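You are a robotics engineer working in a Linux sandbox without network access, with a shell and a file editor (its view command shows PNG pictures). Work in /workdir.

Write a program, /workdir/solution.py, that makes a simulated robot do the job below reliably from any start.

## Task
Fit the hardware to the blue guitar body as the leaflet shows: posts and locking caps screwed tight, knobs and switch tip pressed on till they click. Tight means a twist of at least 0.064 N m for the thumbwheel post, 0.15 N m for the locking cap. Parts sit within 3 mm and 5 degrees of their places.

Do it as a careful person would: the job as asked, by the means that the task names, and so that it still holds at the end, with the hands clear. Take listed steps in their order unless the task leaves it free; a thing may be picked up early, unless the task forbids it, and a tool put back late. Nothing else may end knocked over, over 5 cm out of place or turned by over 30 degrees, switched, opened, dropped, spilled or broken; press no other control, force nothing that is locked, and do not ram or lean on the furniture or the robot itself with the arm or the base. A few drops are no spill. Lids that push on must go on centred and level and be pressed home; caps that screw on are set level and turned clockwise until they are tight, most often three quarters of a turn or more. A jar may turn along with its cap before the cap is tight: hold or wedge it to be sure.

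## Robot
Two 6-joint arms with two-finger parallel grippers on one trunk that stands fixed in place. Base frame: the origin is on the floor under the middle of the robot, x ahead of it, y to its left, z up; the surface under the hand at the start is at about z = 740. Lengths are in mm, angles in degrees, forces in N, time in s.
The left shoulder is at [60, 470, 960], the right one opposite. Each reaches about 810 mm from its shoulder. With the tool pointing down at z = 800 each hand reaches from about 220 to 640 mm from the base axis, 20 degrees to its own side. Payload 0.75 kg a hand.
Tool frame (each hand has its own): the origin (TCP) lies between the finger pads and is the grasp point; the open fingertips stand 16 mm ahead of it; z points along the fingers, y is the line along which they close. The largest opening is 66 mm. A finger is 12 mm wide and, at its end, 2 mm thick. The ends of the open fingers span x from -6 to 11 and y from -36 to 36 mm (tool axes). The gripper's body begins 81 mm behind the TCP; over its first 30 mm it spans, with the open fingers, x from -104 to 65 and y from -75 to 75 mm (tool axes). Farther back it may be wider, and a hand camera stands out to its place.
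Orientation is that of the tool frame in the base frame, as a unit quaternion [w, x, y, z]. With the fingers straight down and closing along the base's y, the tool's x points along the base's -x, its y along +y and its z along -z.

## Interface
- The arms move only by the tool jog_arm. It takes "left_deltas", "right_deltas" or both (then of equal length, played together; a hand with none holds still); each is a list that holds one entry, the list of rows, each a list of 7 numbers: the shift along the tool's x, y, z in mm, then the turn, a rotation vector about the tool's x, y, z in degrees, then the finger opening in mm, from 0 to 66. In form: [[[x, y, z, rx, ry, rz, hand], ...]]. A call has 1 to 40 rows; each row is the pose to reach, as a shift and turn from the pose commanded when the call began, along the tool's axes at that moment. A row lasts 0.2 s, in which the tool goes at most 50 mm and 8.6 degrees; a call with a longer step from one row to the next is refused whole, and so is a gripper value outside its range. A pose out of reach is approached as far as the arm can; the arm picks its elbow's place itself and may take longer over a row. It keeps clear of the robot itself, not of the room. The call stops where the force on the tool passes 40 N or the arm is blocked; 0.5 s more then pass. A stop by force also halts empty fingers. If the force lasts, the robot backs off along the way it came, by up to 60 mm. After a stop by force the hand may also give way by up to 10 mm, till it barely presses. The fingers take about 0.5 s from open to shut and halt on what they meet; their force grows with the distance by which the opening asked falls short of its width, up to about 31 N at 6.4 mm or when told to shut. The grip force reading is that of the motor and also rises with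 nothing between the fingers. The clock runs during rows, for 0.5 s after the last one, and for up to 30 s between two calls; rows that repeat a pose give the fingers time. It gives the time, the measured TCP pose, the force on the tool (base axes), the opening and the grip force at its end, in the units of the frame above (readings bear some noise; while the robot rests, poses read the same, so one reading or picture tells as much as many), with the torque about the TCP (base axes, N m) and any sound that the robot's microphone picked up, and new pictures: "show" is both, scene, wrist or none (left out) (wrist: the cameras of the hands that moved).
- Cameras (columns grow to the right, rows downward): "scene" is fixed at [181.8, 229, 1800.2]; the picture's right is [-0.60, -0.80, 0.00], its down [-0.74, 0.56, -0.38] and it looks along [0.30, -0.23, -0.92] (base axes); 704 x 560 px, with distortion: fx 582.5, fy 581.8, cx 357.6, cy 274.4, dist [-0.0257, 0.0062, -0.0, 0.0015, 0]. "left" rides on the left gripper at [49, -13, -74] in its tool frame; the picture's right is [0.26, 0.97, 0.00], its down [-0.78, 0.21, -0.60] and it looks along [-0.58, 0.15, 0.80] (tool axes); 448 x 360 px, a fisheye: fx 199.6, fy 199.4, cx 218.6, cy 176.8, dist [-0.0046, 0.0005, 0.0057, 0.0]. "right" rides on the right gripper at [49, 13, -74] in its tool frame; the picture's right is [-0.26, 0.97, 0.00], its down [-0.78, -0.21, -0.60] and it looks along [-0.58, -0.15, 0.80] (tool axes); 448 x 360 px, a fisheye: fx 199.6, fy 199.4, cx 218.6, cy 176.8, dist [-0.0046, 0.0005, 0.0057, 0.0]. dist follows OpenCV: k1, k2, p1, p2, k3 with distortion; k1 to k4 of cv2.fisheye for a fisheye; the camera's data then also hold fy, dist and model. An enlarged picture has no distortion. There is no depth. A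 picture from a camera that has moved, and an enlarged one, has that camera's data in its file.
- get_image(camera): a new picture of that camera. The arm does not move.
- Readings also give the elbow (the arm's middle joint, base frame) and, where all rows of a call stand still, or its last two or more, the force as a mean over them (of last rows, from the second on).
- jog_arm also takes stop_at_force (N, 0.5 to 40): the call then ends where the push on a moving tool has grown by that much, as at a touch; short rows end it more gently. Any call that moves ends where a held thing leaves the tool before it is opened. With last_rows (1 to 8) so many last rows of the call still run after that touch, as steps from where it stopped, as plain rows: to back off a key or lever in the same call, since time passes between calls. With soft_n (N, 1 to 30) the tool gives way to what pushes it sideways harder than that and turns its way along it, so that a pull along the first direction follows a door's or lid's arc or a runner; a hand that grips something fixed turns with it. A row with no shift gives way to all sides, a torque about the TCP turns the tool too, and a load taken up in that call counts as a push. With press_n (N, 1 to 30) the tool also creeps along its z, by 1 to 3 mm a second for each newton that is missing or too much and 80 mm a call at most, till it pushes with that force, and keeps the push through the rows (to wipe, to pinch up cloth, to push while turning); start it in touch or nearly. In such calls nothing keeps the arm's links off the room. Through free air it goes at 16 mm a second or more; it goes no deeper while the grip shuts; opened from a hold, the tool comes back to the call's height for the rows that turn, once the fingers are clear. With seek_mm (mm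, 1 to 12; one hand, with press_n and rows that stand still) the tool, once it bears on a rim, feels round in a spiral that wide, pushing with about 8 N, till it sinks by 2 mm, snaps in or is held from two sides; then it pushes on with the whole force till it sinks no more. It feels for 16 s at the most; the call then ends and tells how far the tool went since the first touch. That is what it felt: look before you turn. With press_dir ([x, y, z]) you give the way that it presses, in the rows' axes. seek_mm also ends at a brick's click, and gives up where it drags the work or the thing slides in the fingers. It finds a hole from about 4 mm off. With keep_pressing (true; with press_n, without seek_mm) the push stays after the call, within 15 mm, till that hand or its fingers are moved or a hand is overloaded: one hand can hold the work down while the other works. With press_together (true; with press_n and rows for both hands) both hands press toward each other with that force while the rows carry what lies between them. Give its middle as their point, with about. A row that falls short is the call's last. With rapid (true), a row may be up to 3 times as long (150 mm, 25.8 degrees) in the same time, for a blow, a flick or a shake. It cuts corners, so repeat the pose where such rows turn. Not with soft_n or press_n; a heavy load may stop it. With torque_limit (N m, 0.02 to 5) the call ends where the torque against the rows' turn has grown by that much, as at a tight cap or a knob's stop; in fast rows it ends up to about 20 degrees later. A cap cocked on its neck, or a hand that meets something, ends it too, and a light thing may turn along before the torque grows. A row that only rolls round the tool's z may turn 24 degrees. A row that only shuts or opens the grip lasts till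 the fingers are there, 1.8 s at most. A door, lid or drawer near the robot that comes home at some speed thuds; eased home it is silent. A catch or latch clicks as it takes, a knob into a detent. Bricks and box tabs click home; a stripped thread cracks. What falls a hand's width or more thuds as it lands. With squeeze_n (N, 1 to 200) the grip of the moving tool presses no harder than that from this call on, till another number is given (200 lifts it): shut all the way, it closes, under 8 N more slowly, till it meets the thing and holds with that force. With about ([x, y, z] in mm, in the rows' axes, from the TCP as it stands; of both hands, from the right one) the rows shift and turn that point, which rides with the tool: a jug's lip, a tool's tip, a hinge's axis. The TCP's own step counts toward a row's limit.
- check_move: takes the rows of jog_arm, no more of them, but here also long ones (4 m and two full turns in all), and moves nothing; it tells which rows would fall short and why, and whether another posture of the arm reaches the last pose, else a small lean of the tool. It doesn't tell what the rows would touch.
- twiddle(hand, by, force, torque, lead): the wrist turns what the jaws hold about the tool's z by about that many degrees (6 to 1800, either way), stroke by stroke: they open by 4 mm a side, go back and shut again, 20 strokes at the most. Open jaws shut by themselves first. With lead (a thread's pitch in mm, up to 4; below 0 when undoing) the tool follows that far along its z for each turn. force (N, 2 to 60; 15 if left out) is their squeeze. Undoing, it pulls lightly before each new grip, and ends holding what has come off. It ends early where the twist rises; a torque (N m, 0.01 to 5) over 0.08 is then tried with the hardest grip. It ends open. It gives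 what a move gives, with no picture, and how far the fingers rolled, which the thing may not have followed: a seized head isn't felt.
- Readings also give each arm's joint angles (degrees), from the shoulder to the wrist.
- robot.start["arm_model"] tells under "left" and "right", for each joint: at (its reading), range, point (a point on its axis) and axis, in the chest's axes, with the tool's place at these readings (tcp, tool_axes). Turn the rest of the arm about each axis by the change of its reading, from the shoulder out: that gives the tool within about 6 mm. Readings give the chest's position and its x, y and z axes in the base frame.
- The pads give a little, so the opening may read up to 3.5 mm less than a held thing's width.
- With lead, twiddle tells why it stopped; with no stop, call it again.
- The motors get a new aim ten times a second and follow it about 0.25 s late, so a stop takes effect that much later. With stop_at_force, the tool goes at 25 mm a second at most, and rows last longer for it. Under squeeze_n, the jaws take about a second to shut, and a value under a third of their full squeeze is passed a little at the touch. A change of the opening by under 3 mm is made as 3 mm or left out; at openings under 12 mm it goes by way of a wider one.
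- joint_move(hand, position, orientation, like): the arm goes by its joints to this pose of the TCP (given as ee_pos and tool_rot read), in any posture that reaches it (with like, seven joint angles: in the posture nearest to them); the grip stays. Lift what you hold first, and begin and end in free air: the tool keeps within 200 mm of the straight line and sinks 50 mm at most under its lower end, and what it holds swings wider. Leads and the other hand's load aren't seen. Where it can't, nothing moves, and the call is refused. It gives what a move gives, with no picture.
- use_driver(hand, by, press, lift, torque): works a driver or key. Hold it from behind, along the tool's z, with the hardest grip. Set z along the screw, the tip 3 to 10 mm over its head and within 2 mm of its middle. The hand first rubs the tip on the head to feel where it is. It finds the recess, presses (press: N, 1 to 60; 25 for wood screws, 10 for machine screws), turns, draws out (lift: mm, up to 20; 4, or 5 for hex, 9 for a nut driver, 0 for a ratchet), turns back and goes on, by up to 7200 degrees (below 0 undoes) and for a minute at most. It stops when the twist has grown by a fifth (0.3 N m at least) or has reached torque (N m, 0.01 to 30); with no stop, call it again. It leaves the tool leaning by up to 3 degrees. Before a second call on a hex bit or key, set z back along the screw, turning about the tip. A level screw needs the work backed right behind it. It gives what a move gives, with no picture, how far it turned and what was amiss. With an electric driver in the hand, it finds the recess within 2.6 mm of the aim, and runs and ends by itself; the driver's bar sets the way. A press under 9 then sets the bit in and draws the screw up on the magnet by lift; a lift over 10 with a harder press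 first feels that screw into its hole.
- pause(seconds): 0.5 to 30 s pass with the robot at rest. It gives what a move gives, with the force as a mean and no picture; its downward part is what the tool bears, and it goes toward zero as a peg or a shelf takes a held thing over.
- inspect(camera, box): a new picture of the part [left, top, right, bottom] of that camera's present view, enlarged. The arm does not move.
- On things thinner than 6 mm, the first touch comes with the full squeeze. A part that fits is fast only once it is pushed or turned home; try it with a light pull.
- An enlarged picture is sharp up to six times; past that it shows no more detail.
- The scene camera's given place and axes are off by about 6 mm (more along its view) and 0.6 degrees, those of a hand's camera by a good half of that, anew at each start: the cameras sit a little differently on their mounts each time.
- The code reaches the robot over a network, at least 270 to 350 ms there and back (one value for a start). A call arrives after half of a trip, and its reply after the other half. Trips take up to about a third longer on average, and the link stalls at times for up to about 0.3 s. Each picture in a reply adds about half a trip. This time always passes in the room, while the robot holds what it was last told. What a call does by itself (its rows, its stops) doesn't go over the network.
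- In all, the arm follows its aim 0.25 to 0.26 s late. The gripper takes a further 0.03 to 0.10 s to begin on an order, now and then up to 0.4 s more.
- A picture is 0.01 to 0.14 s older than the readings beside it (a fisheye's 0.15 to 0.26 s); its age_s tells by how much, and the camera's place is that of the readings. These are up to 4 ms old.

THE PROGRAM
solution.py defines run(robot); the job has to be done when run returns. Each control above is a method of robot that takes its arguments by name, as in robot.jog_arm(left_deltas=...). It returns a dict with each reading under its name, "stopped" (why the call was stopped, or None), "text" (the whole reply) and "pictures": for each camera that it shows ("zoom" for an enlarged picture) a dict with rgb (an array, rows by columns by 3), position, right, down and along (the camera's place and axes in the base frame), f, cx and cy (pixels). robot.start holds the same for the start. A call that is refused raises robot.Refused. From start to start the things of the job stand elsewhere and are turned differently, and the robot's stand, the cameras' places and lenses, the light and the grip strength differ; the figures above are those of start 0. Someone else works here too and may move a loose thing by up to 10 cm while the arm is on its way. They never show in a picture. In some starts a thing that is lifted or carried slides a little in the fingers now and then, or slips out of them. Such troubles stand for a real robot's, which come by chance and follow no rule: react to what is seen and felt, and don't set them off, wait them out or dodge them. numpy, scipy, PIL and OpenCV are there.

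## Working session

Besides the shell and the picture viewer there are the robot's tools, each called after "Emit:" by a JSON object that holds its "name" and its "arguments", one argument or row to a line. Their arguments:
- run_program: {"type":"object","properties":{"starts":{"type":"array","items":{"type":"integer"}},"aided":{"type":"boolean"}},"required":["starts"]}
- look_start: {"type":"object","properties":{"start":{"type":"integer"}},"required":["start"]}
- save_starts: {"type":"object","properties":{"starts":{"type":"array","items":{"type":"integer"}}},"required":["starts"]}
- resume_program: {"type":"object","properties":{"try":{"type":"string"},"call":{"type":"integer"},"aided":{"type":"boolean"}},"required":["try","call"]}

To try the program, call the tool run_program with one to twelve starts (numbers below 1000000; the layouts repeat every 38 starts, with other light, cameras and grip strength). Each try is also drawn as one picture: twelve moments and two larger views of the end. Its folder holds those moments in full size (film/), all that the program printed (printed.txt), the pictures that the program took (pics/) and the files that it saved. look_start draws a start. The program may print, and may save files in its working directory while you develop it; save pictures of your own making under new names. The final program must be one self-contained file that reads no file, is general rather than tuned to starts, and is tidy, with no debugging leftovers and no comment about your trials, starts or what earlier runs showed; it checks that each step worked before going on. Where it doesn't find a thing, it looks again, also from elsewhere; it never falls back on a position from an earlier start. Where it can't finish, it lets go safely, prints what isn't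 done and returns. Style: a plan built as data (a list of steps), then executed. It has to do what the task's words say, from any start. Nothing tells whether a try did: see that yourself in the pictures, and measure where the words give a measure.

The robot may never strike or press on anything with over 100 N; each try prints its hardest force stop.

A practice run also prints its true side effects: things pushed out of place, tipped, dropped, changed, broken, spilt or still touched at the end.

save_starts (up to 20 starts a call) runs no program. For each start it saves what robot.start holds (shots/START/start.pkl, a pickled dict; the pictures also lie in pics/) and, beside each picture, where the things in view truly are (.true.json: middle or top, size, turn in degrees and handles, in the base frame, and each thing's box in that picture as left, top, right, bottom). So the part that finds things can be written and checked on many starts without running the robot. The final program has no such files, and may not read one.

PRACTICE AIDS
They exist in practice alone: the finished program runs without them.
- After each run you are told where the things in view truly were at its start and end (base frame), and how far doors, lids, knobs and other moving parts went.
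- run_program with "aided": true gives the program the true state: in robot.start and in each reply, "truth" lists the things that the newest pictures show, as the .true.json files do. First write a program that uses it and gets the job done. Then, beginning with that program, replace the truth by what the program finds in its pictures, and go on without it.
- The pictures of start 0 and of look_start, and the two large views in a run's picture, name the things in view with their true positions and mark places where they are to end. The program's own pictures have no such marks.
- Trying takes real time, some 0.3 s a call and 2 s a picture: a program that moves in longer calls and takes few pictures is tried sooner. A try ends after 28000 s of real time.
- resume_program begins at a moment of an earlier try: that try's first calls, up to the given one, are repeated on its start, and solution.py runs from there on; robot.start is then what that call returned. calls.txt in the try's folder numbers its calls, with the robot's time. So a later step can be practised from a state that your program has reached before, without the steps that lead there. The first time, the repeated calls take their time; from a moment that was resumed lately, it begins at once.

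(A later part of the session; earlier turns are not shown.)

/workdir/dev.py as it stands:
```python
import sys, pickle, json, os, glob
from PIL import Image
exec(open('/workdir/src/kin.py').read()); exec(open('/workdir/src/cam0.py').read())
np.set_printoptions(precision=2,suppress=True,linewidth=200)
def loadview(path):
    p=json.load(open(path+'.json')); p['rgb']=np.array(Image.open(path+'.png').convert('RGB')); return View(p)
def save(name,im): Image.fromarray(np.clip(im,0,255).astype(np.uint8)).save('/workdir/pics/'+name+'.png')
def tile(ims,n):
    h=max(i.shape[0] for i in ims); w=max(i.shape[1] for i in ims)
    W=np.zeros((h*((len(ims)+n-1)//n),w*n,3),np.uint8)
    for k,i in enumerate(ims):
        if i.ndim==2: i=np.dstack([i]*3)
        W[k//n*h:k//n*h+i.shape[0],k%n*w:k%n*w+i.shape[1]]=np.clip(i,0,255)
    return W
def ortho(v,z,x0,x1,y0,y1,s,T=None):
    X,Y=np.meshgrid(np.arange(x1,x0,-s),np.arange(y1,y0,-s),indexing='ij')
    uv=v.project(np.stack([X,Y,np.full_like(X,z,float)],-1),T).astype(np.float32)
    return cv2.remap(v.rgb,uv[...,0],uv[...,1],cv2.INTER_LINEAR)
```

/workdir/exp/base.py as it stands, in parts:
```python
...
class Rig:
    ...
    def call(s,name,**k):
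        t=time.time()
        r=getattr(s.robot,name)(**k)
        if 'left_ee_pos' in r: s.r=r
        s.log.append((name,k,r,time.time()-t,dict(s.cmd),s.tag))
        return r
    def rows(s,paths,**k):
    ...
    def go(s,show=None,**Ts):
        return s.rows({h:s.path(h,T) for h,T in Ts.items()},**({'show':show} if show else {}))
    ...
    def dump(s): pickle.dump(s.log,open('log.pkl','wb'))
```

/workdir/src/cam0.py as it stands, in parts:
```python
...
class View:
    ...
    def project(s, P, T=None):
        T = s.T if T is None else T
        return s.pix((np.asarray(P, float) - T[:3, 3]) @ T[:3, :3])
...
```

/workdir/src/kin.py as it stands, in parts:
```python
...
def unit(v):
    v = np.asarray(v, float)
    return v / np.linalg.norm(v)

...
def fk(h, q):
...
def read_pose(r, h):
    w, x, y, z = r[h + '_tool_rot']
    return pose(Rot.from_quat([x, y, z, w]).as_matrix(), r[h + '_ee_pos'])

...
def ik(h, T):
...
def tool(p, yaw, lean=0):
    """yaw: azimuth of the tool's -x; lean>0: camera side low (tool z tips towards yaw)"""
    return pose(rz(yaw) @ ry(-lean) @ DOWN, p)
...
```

Emit:
{"name": "run_program", "arguments": {
  "starts": [0,1],
  "aided": true
}}

```text
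start 0: the program ran to its end; ended at 204 s after 77 calls; force stops 0; side effects: none; picture: runs/005_start0/film.png
truly, at the start (base frame, mm): black humbucker pickup middle [640.0, 252.0, 758.0], turned -79.0 degrees; pickup ring middle [423.0, 391.0, 752.0], turned 22.0 degrees; cream humbucker pickup middle [637.0, 371.0, 753.0], turned 5.0 degrees; pickup ring middle [402.0, 255.0, 752.0], turned 150.0 degrees; guitar bridge middle [526.0, -266.0, 755.0], turned 77.0 degrees; brass saddle middle [282.0, 307.0, 756.0], turned 144.0 degrees; brass saddle middle [358.0, 346.0, 756.0], turned 12.0 degrees; brass saddle middle [487.0, 353.0, 756.0], turned -94.0 degrees; brass saddle middle [511.0, 242.0, 756.0], turned -165.0 degrees; brass saddle middle [565.0, 346.0, 756.0], turned -38.0 degrees; brass saddle middle [489.0, 276.0, 756.0], turned 59.0 degrees; tailpiece middle [537.0, -325.0, 755.0], turned -70.0 degrees; thumbwheel post middle [640.0, -327.0, 751.0], turned -69.0 degrees; locking cap middle [610.0, -375.0, 755.0], turned 99.0 degrees; thumbwheel post middle [317.0, -303.0, 760.0], turned 66.0 degrees; locking cap middle [513.0, -434.0, 755.0], turned 47.0 degrees
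truly, at the end (base frame, mm): black humbucker pickup middle [640.0, 252.0, 758.0], turned -79.0 degrees; pickup ring middle [423.0, 391.0, 752.0], turned 22.0 degrees; cream humbucker pickup middle [637.0, 371.0, 753.0], turned 5.0 degrees; pickup ring middle [402.0, 255.0, 752.0], turned 150.0 degrees; guitar bridge middle [526.0, -266.0, 755.0], turned 77.0 degrees; brass saddle middle [282.0, 307.0, 756.0], turned 144.0 degrees; brass saddle middle [358.0, 346.0, 756.0], turned 12.0 degrees; brass saddle middle [487.0, 353.0, 756.0], turned -94.0 degrees; brass saddle middle [511.0, 242.0, 756.0], turned -165.0 degrees; brass saddle middle [565.0, 346.0, 756.0], turned -38.0 degrees; brass saddle middle [489.0, 276.0, 756.0], turned 59.0 degrees; tailpiece middle [537.0, -325.0, 755.0], turned -70.0 degrees; thumbwheel post middle [640.0, -327.0, 751.0], turned -69.0 degrees; locking cap middle [610.0, -375.0, 755.0], turned 99.0 degrees; thumbwheel post middle [316.0, -305.0, 760.0], turned -127.0 degrees; locking cap middle [513.0, -434.0, 755.0], turned 47.0 degrees
2.54 times; it has an f, cx and cy of its own {'position': array([476.7, 260.2, 883.1]), 'right': array([0.2165, 0.9672, 0.1327]), 'down': array([ 0.9162, -0.2482,  0.3147]), 'along': array([ 0.3373,  0.0534, -0.9398]), 'f': 506.2, 'cx': 207.5, 'cy': 379.4, 'age_s': 0.219}
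no bush 0 -15

start 1: the program ran to its end; ended at 31 s after 24 calls; force stops 0; side effects: none; picture: runs/005_start1/film.png
truly, at the start (base frame, mm): black humbucker pickup middle [686.0, 362.0, 759.0], turned 101.0 degrees; pickup ring middle [673.0, 255.0, 751.0], turned 82.0 degrees; cream humbucker pickup middle [532.0, 272.0, 762.0], turned 50.0 degrees; pickup ring middle [441.0, 283.0, 752.0], turned -171.0 degrees; guitar bridge middle [636.0, -276.0, 755.0], turned -126.0 degrees; brass saddle middle [349.0, 397.0, 756.0], turned 102.0 degrees; brass saddle middle [555.0, 341.0, 756.0], turned -138.0 degrees; brass saddle middle [333.0, 260.0, 756.0], turned 95.0 degrees; brass saddle middle [613.0, 332.0, 756.0], turned -94.0 degrees; brass saddle middle [391.0, 292.0, 756.0], turned 125.0 degrees; brass saddle middle [380.0, 395.0, 756.0], turned -168.0 degrees; tailpiece middle [612.0, -364.0, 755.0], turned 119.0 degrees; thumbwheel post middle [496.0, -355.0, 760.0], turned 52.0 degrees; locking cap middle [385.0, -269.0, 755.0], turned -153.0 degrees; thumbwheel post middle [517.0, -281.0, 760.0], turned -17.0 degrees; locking cap middle [414.0, -433.0, 755.0], turned -66.0 degrees
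truly, at the end (base frame, mm): black humbucker pickup middle [686.0, 362.0, 759.0], turned 101.0 degrees; pickup ring middle [673.0, 255.0, 751.0], turned 82.0 degrees; cream humbucker pickup middle [532.0, 272.0, 762.0], turned 50.0 degrees; pickup ring middle [441.0, 283.0, 752.0], turned -171.0 degrees; guitar bridge middle [636.0, -276.0, 755.0], turned -126.0 degrees; brass saddle middle [349.0, 397.0, 756.0], turned 102.0 degrees; brass saddle middle [555.0, 341.0, 756.0], turned -138.0 degrees; brass saddle middle [333.0, 260.0, 756.0], turned 95.0 degrees; brass saddle middle [613.0, 332.0, 756.0], turned -94.0 degrees; brass saddle middle [391.0, 292.0, 756.0], turned 125.0 degrees; brass saddle middle [380.0, 395.0, 756.0], turned -168.0 degrees; tailpiece middle [612.0, -364.0, 755.0], turned 119.0 degrees; thumbwheel post middle [496.0, -355.0, 760.0], turned 52.0 degrees; locking cap middle [385.0, -269.0, 755.0], turned -153.0 degrees; thumbwheel post middle [517.0, -281.0, 760.0], turned -17.0 degrees; locking cap middle [414.0, -433.0, 755.0], turned -66.0 degrees
```

```bash
cd /workdir; python3 -c "
from dev import *
log=pickle.load(open('runs/005_start0/log.pkl','rb'))
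ims=[]
for i,(n,k,r,t,cmd,tag) in enumerate(log):
    if n=='inspect':
        p=r['pictures']['zoom']; im=p['rgb'].copy(); cv2.putText(im,f'{i} {tag}',(4,14),0,.5,(255,255,0)); ims.append(im)
        if i<8 or i>70: print(i,tag,k['box'],im.shape,p['f'],p['cx'],p['cy'],round(t,1))
print(len(ims))
save('a',tile(ims[:9],3)); save('b',tile(ims[9:18],3)); save('c',tile(ims[18:27],3)); save('d',tile(ims[27:39],3))
"
```

```text
3 saddle [186, 96, 261, 156] (448, 448, 3) 1109.7 194.1 524.1 2.2
4 saddle [149, 66, 298, 186] (448, 448, 3) 506.2 207.5 379.4 1.8
6 saddle [186, 90, 261, 150] (448, 448, 3) 1099.2 193.7 558.2 2.6
71 fingers20 [112, 60, 336, 240] (448, 448, 3) 306.7 209.8 284.8 1.7
73 fingers0 [112, 60, 336, 240] (448, 448, 3) 306.7 209.8 284.8 1.7
74 fingers0 [180, 95, 255, 155] (448, 448, 3) 1109.7 230.7 529.5 1.5
77 peg [239, 56, 329, 128] (448, 448, 3) 723.2 -75.9 601.3 1.7
38
```

View /workdir/pics/a.png

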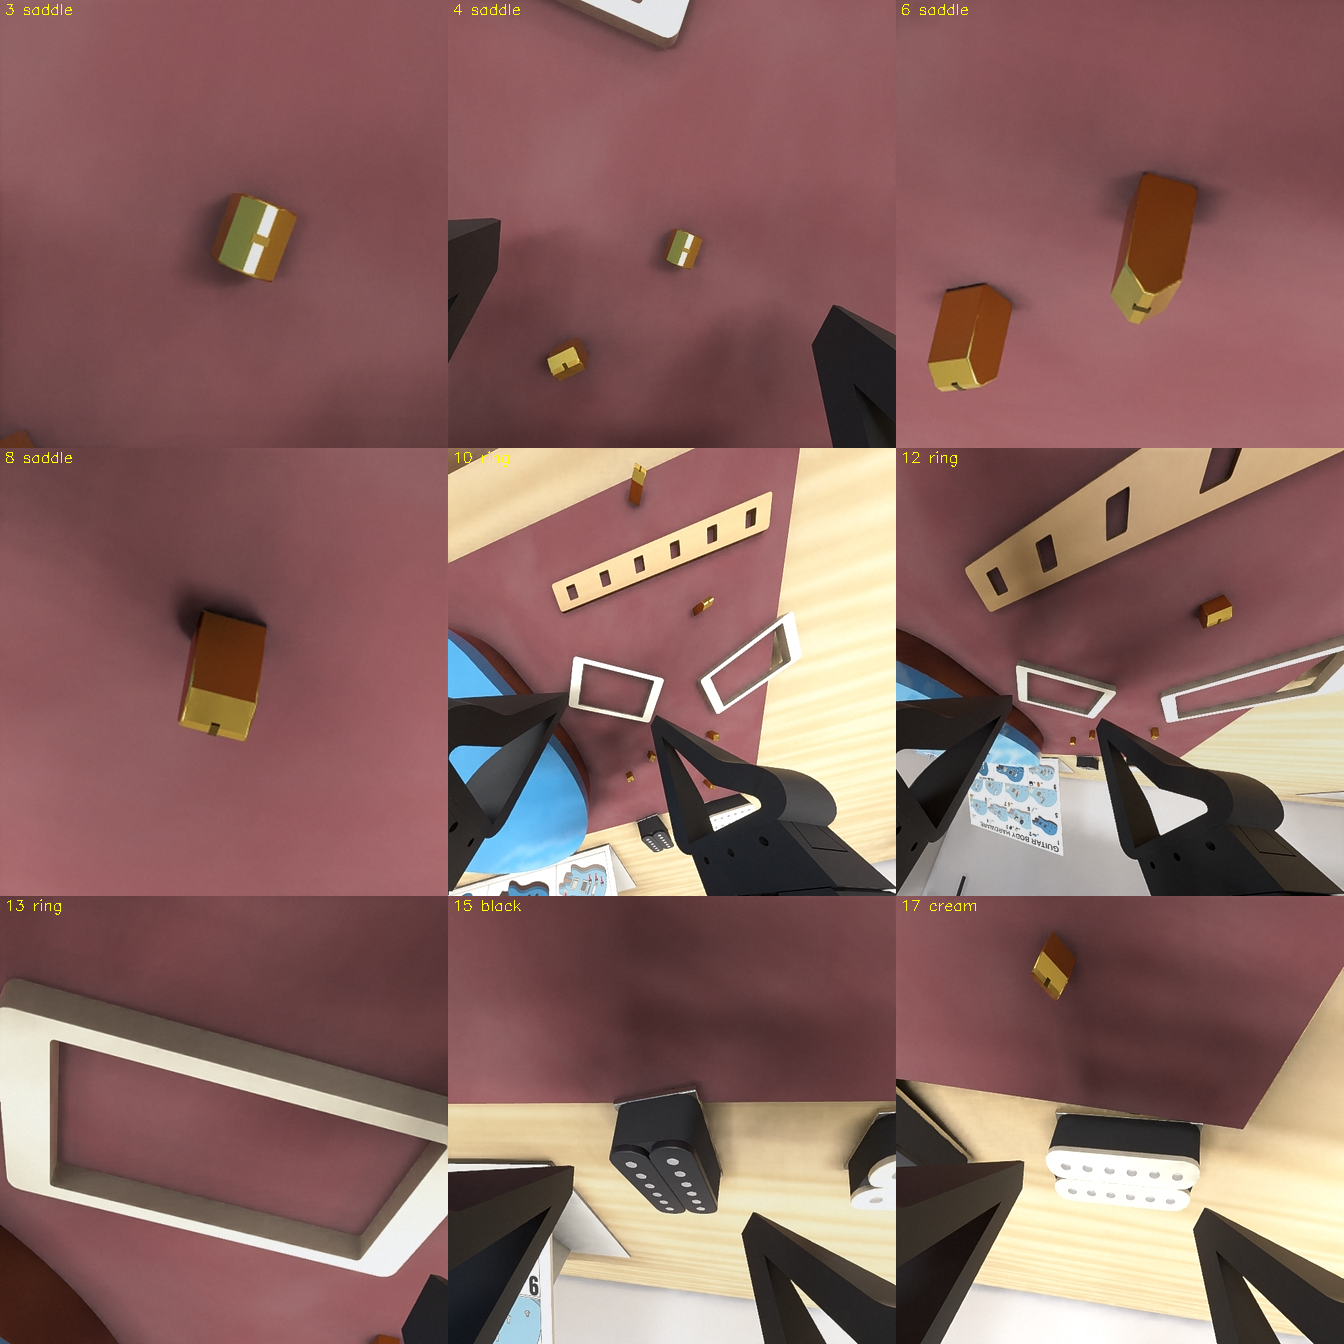

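View /workdir/pics/b.png

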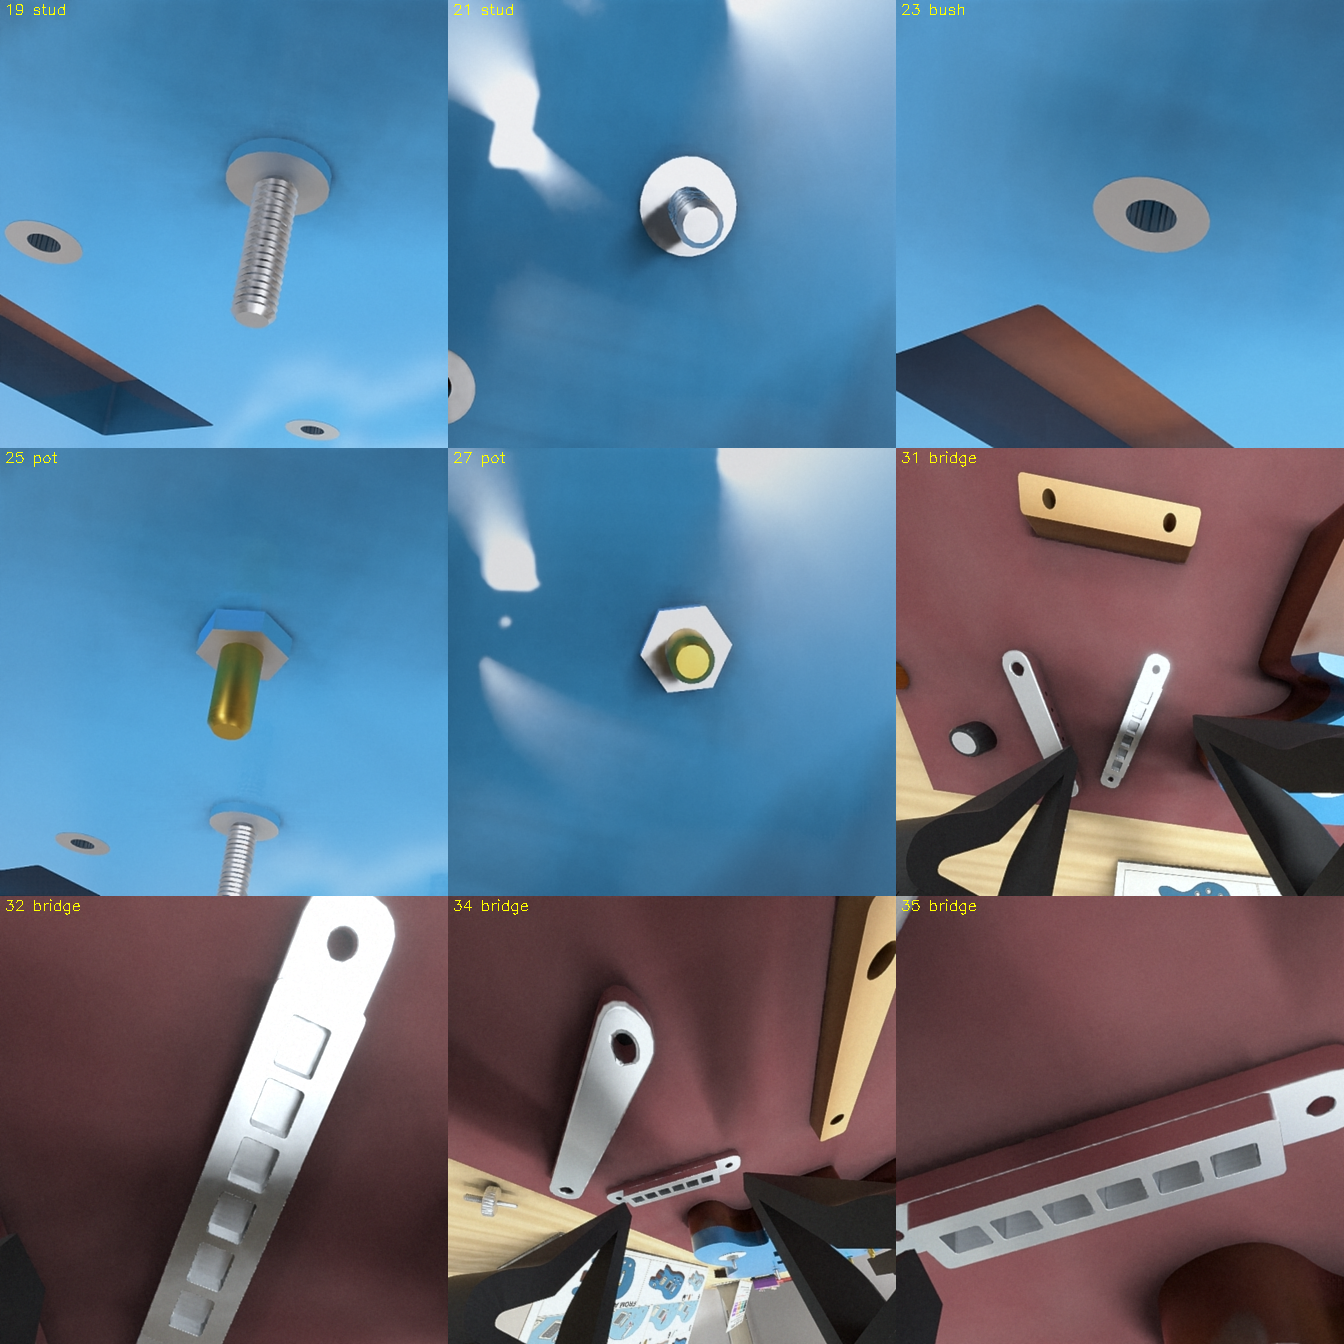

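View /workdir/pics/c.png

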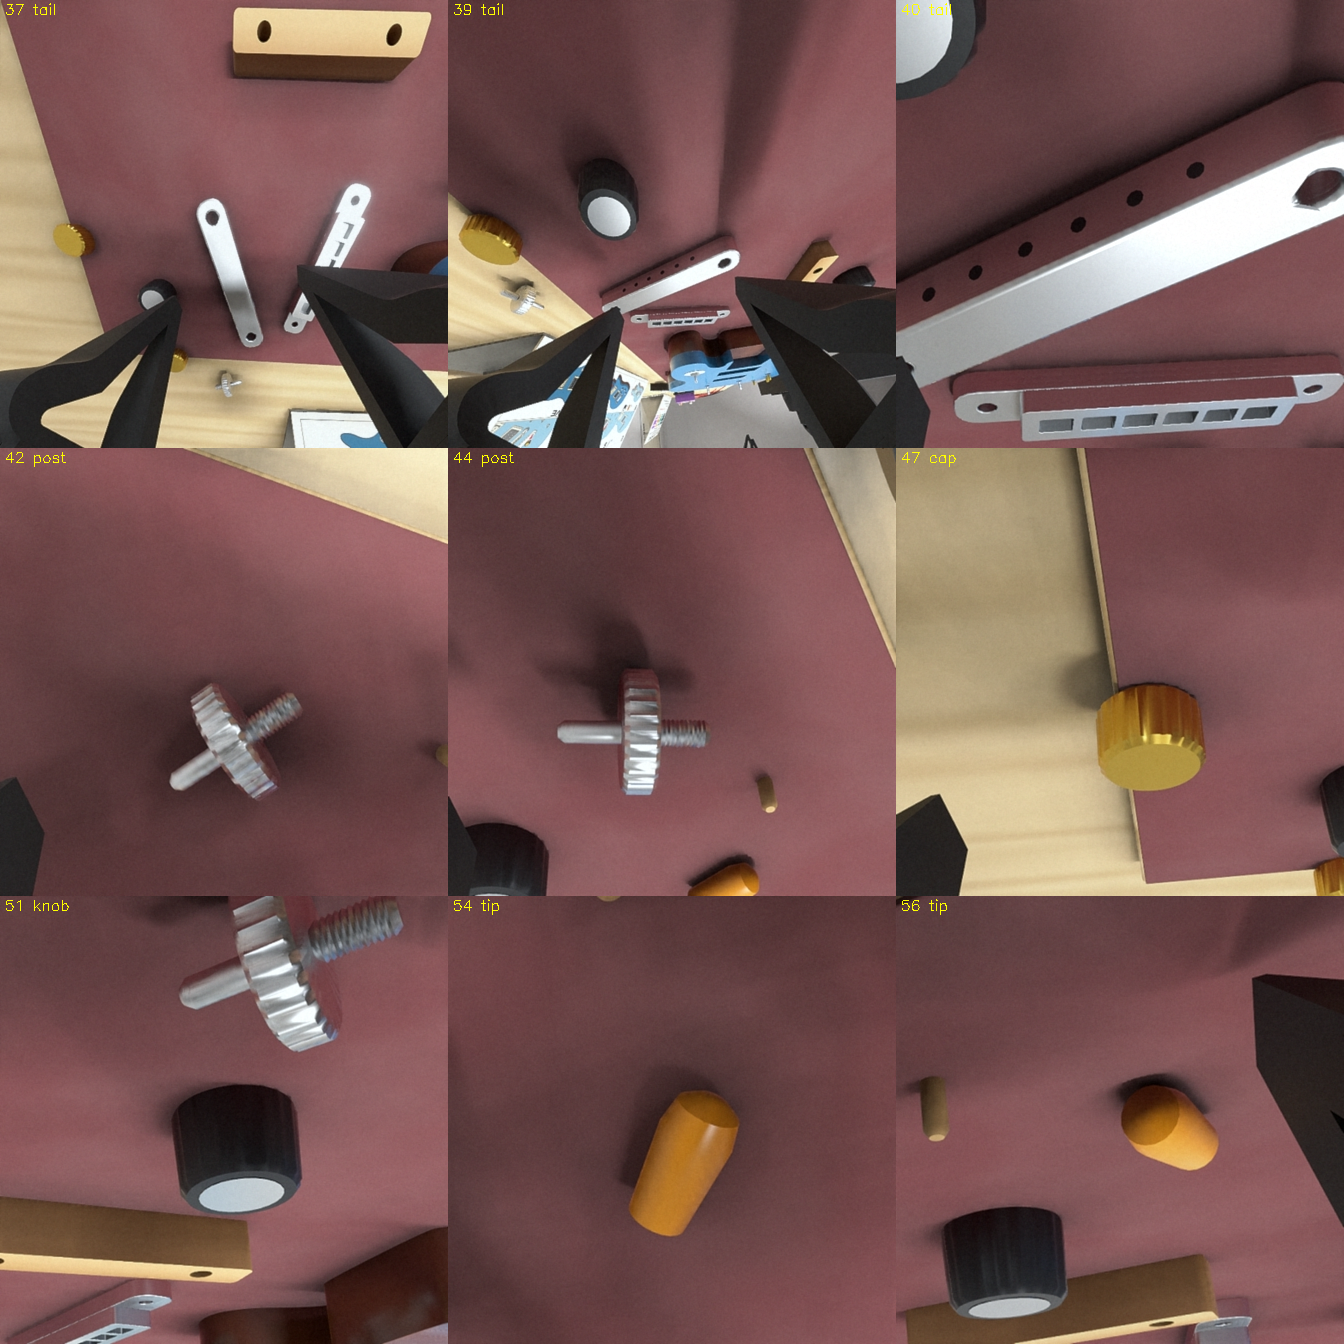

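View /workdir/pics/d.png

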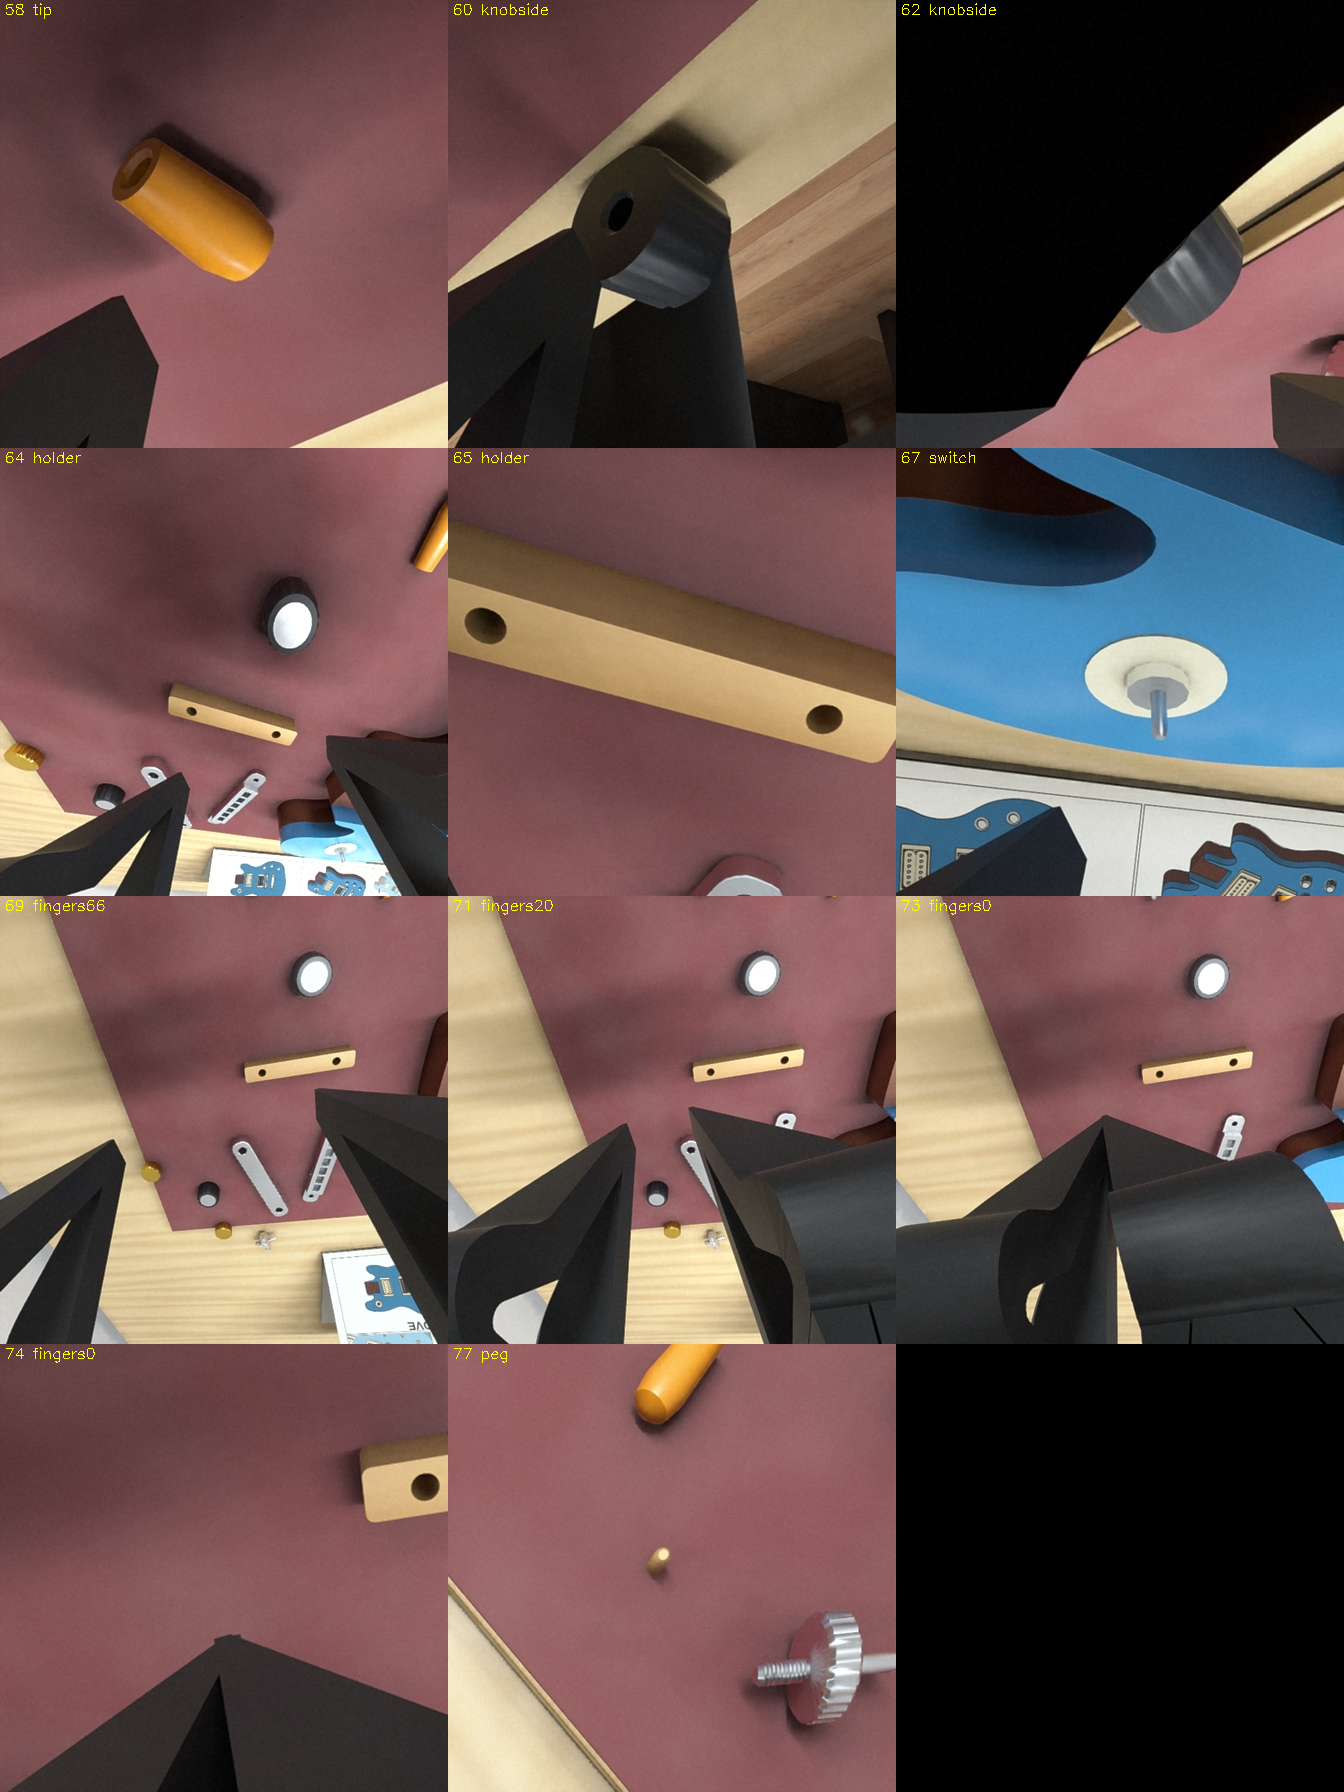

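```bash
cd /workdir; python3 -c "
from dev import *
log=pickle.load(open('runs/005_start1/log.pkl','rb'))
ims=[]
for i,(n,k,r,t,cmd,tag) in enumerate(log):
    if 'left_ee_pos' in r: M=read_pose(r,'left'); w=r['left_grip_width']
    if n=='inspect':
        v=View(r['pictures']['zoom']); Tt=fk('left',ik('left',M)+[0.16,1.01,-0.38,-1.7,1.64,2.64])
        d=Tt[:3,:3].T@unit(Tt[:3,3]-v.T[:3,3]); big=v.f<2000
        s=.4 if big else .12; z0=-190 if big else -45
        A,Z=np.meshgrid((np.arange(620)-310)*s,np.arange(540)*s+z0)
        P=np.stack([A,0*A,Z],-1) if abs(d[1])>.7 else np.stack([0*A,A,Z],-1)
        uv=v.project(P@Tt[:3,:3].T+Tt[:3,3]).astype(np.float32)
        im=cv2.remap((255*(v.rgb/255.)**.6).astype(np.uint8),uv[...,0],uv[...,1],1)
        st=20 if big else 5
        for a in range(-120,121,st):
            c=int(a/s+310); cv2.line(im,(c,0),(c,540 if a==0 else 8),(255,0,0)); cv2.putText(im,str(a),(c-10,20),0,.35,(255,0,0))
        for z in range(-180,30,st):
            c=int((z-z0)/s); cv2.line(im,(0,c),(620 if z==0 else 8,c),(255,0,0)); cv2.putText(im,str(z),(10,c+4),0,.35,(255,0,0))
        print(i,d,w); ims.append(im)
save('a',tile([ims[k] for k in (0,1,6,7)],2)); save('b',tile([ims[k] for k in (8,9,4,5)],2))
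"
```

```text
3 [ 0.04 -1.   -0.03] 66.0
4 [ 0.04 -1.   -0.03] 66.0
7 [ 0.04 -1.   -0.03] 9.5
8 [ 0.04 -1.   -0.03] 9.5
11 [-1.   -0.04 -0.04] 66.0
12 [-1.   -0.04 -0.04] 66.0
15 [-1.   -0.04 -0.04] 9.7
16 [-1.   -0.04 -0.04] 9.7
19 [ 1.    0.03 -0.04] 66.0
20 [ 1.    0.03 -0.04] 66.0
23 [ 1.    0.03 -0.03] 9.9
24 [ 1.    0.03 -0.03] 9.9
```

View /workdir/pics/a.png

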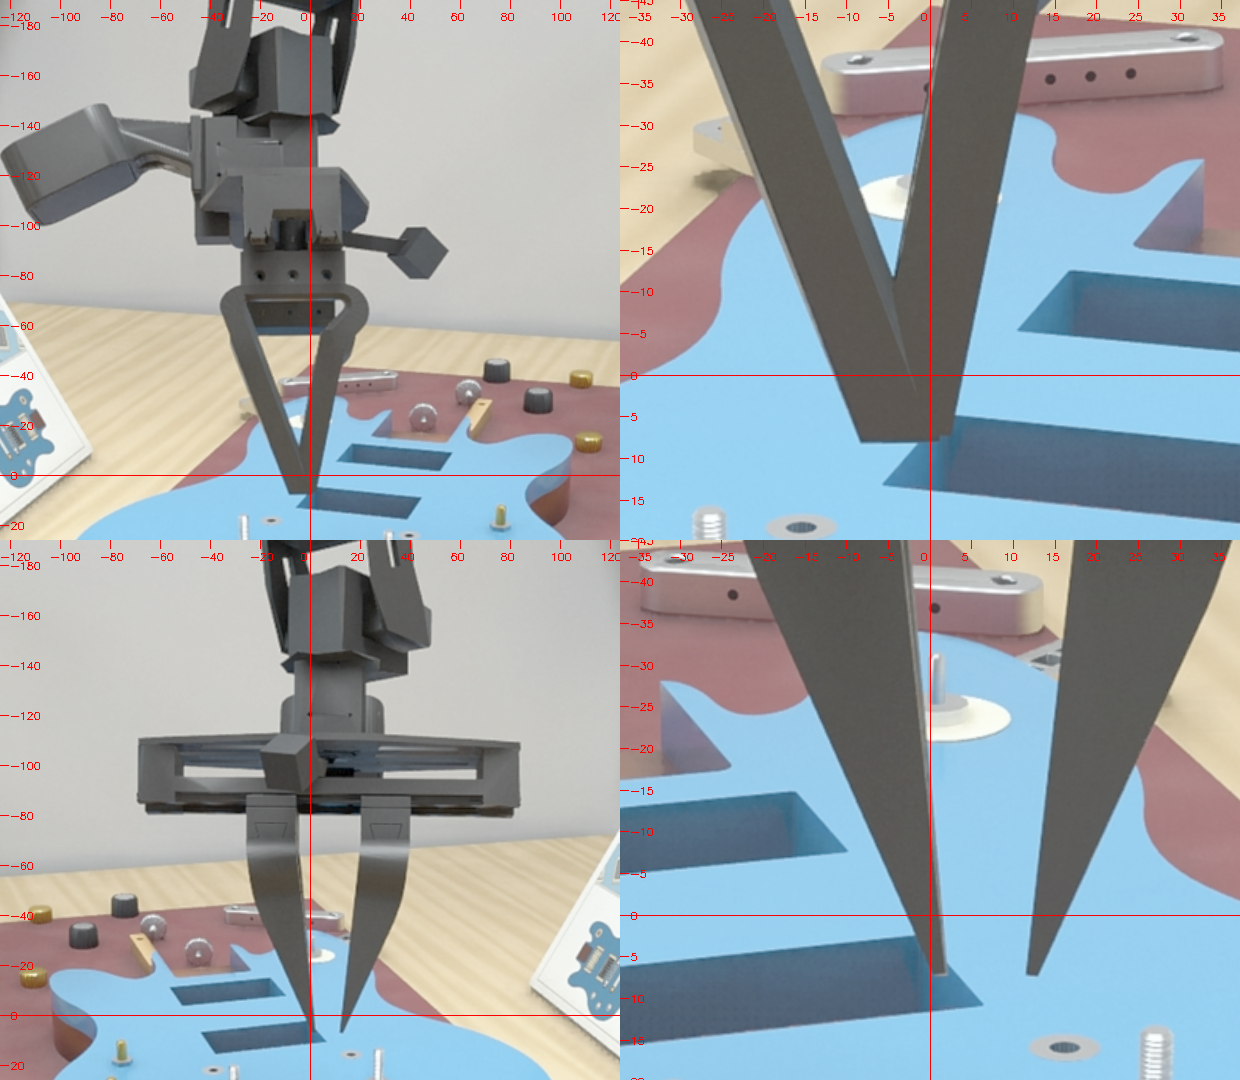

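```bash
cd /workdir
cat > exp/e4.py <<'EOF'
def run(robot):
    g=Rig(robot)
    try: main(g)
    finally: g.dump()
def main(g):
    rng=np.random.default_rng(int(g.robot.start['left_ee_pos'][0]))
    T={'left':tool([470,120,870],0,15),'right':tool([400,-400,860],-40,0)}
    g.go(**T)
    Q={h:ik(h,T[h]) for h in T}
    def seq(ds,**k): return g.rows({h:[fk(h,Q[h]+d) for d in ds] for h in Q},**k)
    w=np.array([.3,1.,.7,.5,.5,.6])
    g.tag='stair'
    for a in list(np.arange(1,13))+list(12-np.arange(1,25)): seq([w*a/6])
    g.tag='creep'
    for i in range(4): g.call('pause',seconds=1)
    b=np.array([.7,-2.2,1.6,1.2,1.2,1.4])
    for mode in ('re','re_slow','relax','dither','fwd'):
        g.tag=mode
        for i in range(10):
            d=rng.uniform(-.15,.15,6)
            if mode=='re': seq([d+b,d+b,d,d])
            if mode=='re_slow': seq([d+b,d+b,d+b*.4,d+b*.15,d,d])
            if mode=='relax': seq([d+b,d+b,d+b*.4,d+b*.15,d,d,d+b*.15])
            if mode=='dither': seq([d+w*a for a in (1.5,-1.2,1.,-.8,.65,-.5,.4,-.3,.15,0)])
            if mode=='fwd':
                seq([b*1.3,b*1.3,b*.6,b*.3,b*.3]); seq([d*.5+b*.12,d*.5,d*.5])
        g.tag=mode+'_p'; g.call('pause',seconds=1)
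EOF
cat src/kin.py src/cam0.py exp/base.py exp/e4.py > solution.py
```

```text
(no output)
```

Emit:
{"name": "run_program", "arguments": {
  "starts": [0,2],
  "aided": true
}}

```text
start 0: the program ran to its end; ended at 178 s after 106 calls; force stops 0; side effects: none; picture: runs/006_start0/film.png
truly, at the start (base frame, mm): black humbucker pickup middle [640.0, 252.0, 758.0], turned -79.0 degrees; pickup ring middle [423.0, 391.0, 752.0], turned 22.0 degrees; cream humbucker pickup middle [637.0, 371.0, 753.0], turned 5.0 degrees; pickup ring middle [402.0, 255.0, 752.0], turned 150.0 degrees; guitar bridge middle [526.0, -266.0, 755.0], turned 77.0 degrees; brass saddle middle [282.0, 307.0, 756.0], turned 144.0 degrees; brass saddle middle [358.0, 346.0, 756.0], turned 12.0 degrees; brass saddle middle [487.0, 353.0, 756.0], turned -94.0 degrees; brass saddle middle [511.0, 242.0, 756.0], turned -165.0 degrees; brass saddle middle [565.0, 346.0, 756.0], turned -38.0 degrees; brass saddle middle [489.0, 276.0, 756.0], turned 59.0 degrees; tailpiece middle [537.0, -325.0, 755.0], turned -70.0 degrees; thumbwheel post middle [640.0, -327.0, 751.0], turned -69.0 degrees; locking cap middle [610.0, -375.0, 755.0], turned 99.0 degrees; thumbwheel post middle [317.0, -303.0, 760.0], turned 66.0 degrees; locking cap middle [513.0, -434.0, 755.0], turned 47.0 degrees
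truly, at the end (base frame, mm): black humbucker pickup middle [640.0, 252.0, 758.0], turned -79.0 degrees; pickup ring middle [423.0, 391.0, 752.0], turned 22.0 degrees; cream humbucker pickup middle [637.0, 371.0, 753.0], turned 5.0 degrees; pickup ring middle [402.0, 255.0, 752.0], turned 150.0 degrees; guitar bridge middle [526.0, -266.0, 755.0], turned 77.0 degrees; brass saddle middle [282.0, 307.0, 756.0], turned 144.0 degrees; brass saddle middle [358.0, 346.0, 756.0], turned 12.0 degrees; brass saddle middle [487.0, 353.0, 756.0], turned -94.0 degrees; brass saddle middle [511.0, 242.0, 756.0], turned -165.0 degrees; brass saddle middle [565.0, 346.0, 756.0], turned -38.0 degrees; brass saddle middle [489.0, 276.0, 756.0], turned 59.0 degrees; tailpiece middle [537.0, -325.0, 755.0], turned -70.0 degrees; thumbwheel post middle [640.0, -327.0, 751.0], turned -69.0 degrees; locking cap middle [610.0, -375.0, 755.0], turned 99.0 degrees; thumbwheel post middle [317.0, -303.0, 760.0], turned 66.0 degrees; locking cap middle [513.0, -434.0, 755.0], turned 47.0 degrees

start 2: the program ran to its end; ended at 175 s after 106 calls; force stops 0; side effects: none; picture: runs/006_start2/film.png
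truly, at the start (base frame, mm): black humbucker pickup middle [646.0, 274.0, 762.0], turned -5.0 degrees; pickup ring middle [411.0, 288.0, 752.0], turned 23.0 degrees; cream humbucker pickup middle [566.0, 159.0, 762.0], turned 14.0 degrees; pickup ring middle [472.0, 180.0, 752.0], turned -90.0 degrees; guitar bridge middle [587.0, -375.0, 755.0], turned -90.0 degrees; brass saddle middle [409.0, 187.0, 756.0], turned 155.0 degrees; brass saddle middle [630.0, 207.0, 756.0], turned 55.0 degrees; brass saddle middle [539.0, 257.0, 756.0], turned -150.0 degrees; brass saddle middle [499.0, 220.0, 756.0], turned 76.0 degrees; brass saddle middle [579.0, 219.0, 756.0], turned 149.0 degrees; brass saddle middle [654.0, 192.0, 756.0], turned 139.0 degrees; tailpiece middle [587.0, -465.0, 755.0], turned -90.0 degrees; thumbwheel post middle [677.0, -433.0, 750.0], turned 142.0 degrees; locking cap middle [550.0, -416.0, 755.0], turned -92.0 degrees; thumbwheel post middle [459.0, -458.0, 760.0], turned 32.0 degrees; locking cap middle [597.0, -549.0, 750.0], turned -142.0 degrees
truly, at the end (base frame, mm): black humbucker pickup middle [646.0, 274.0, 762.0], turned -5.0 degrees; pickup ring middle [411.0, 288.0, 752.0], turned 23.0 degrees; cream humbucker pickup middle [566.0, 159.0, 762.0], turned 14.0 degrees; pickup ring middle [472.0, 180.0, 752.0], turned -90.0 degrees; guitar bridge middle [587.0, -375.0, 755.0], turned -90.0 degrees; brass saddle middle [409.0, 187.0, 756.0], turned 155.0 degrees; brass saddle middle [630.0, 207.0, 756.0], turned 55.0 degrees; brass saddle middle [539.0, 257.0, 756.0], turned -150.0 degrees; brass saddle middle [499.0, 220.0, 756.0], turned 76.0 degrees; brass saddle middle [579.0, 219.0, 756.0], turned 149.0 degrees;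 brass saddle middle [654.0, 192.0, 756.0], turned 139.0 degrees; tailpiece middle [587.0, -465.0, 755.0], turned -90.0 degrees; thumbwheel post middle [677.0, -433.0, 750.0], turned 142.0 degrees; locking cap middle [550.0, -416.0, 755.0], turned -92.0 degrees; thumbwheel post middle [459.0, -458.0, 760.0], turned 32.0 degrees; locking cap middle [597.0, -549.0, 750.0], turned -142.0 degrees
```

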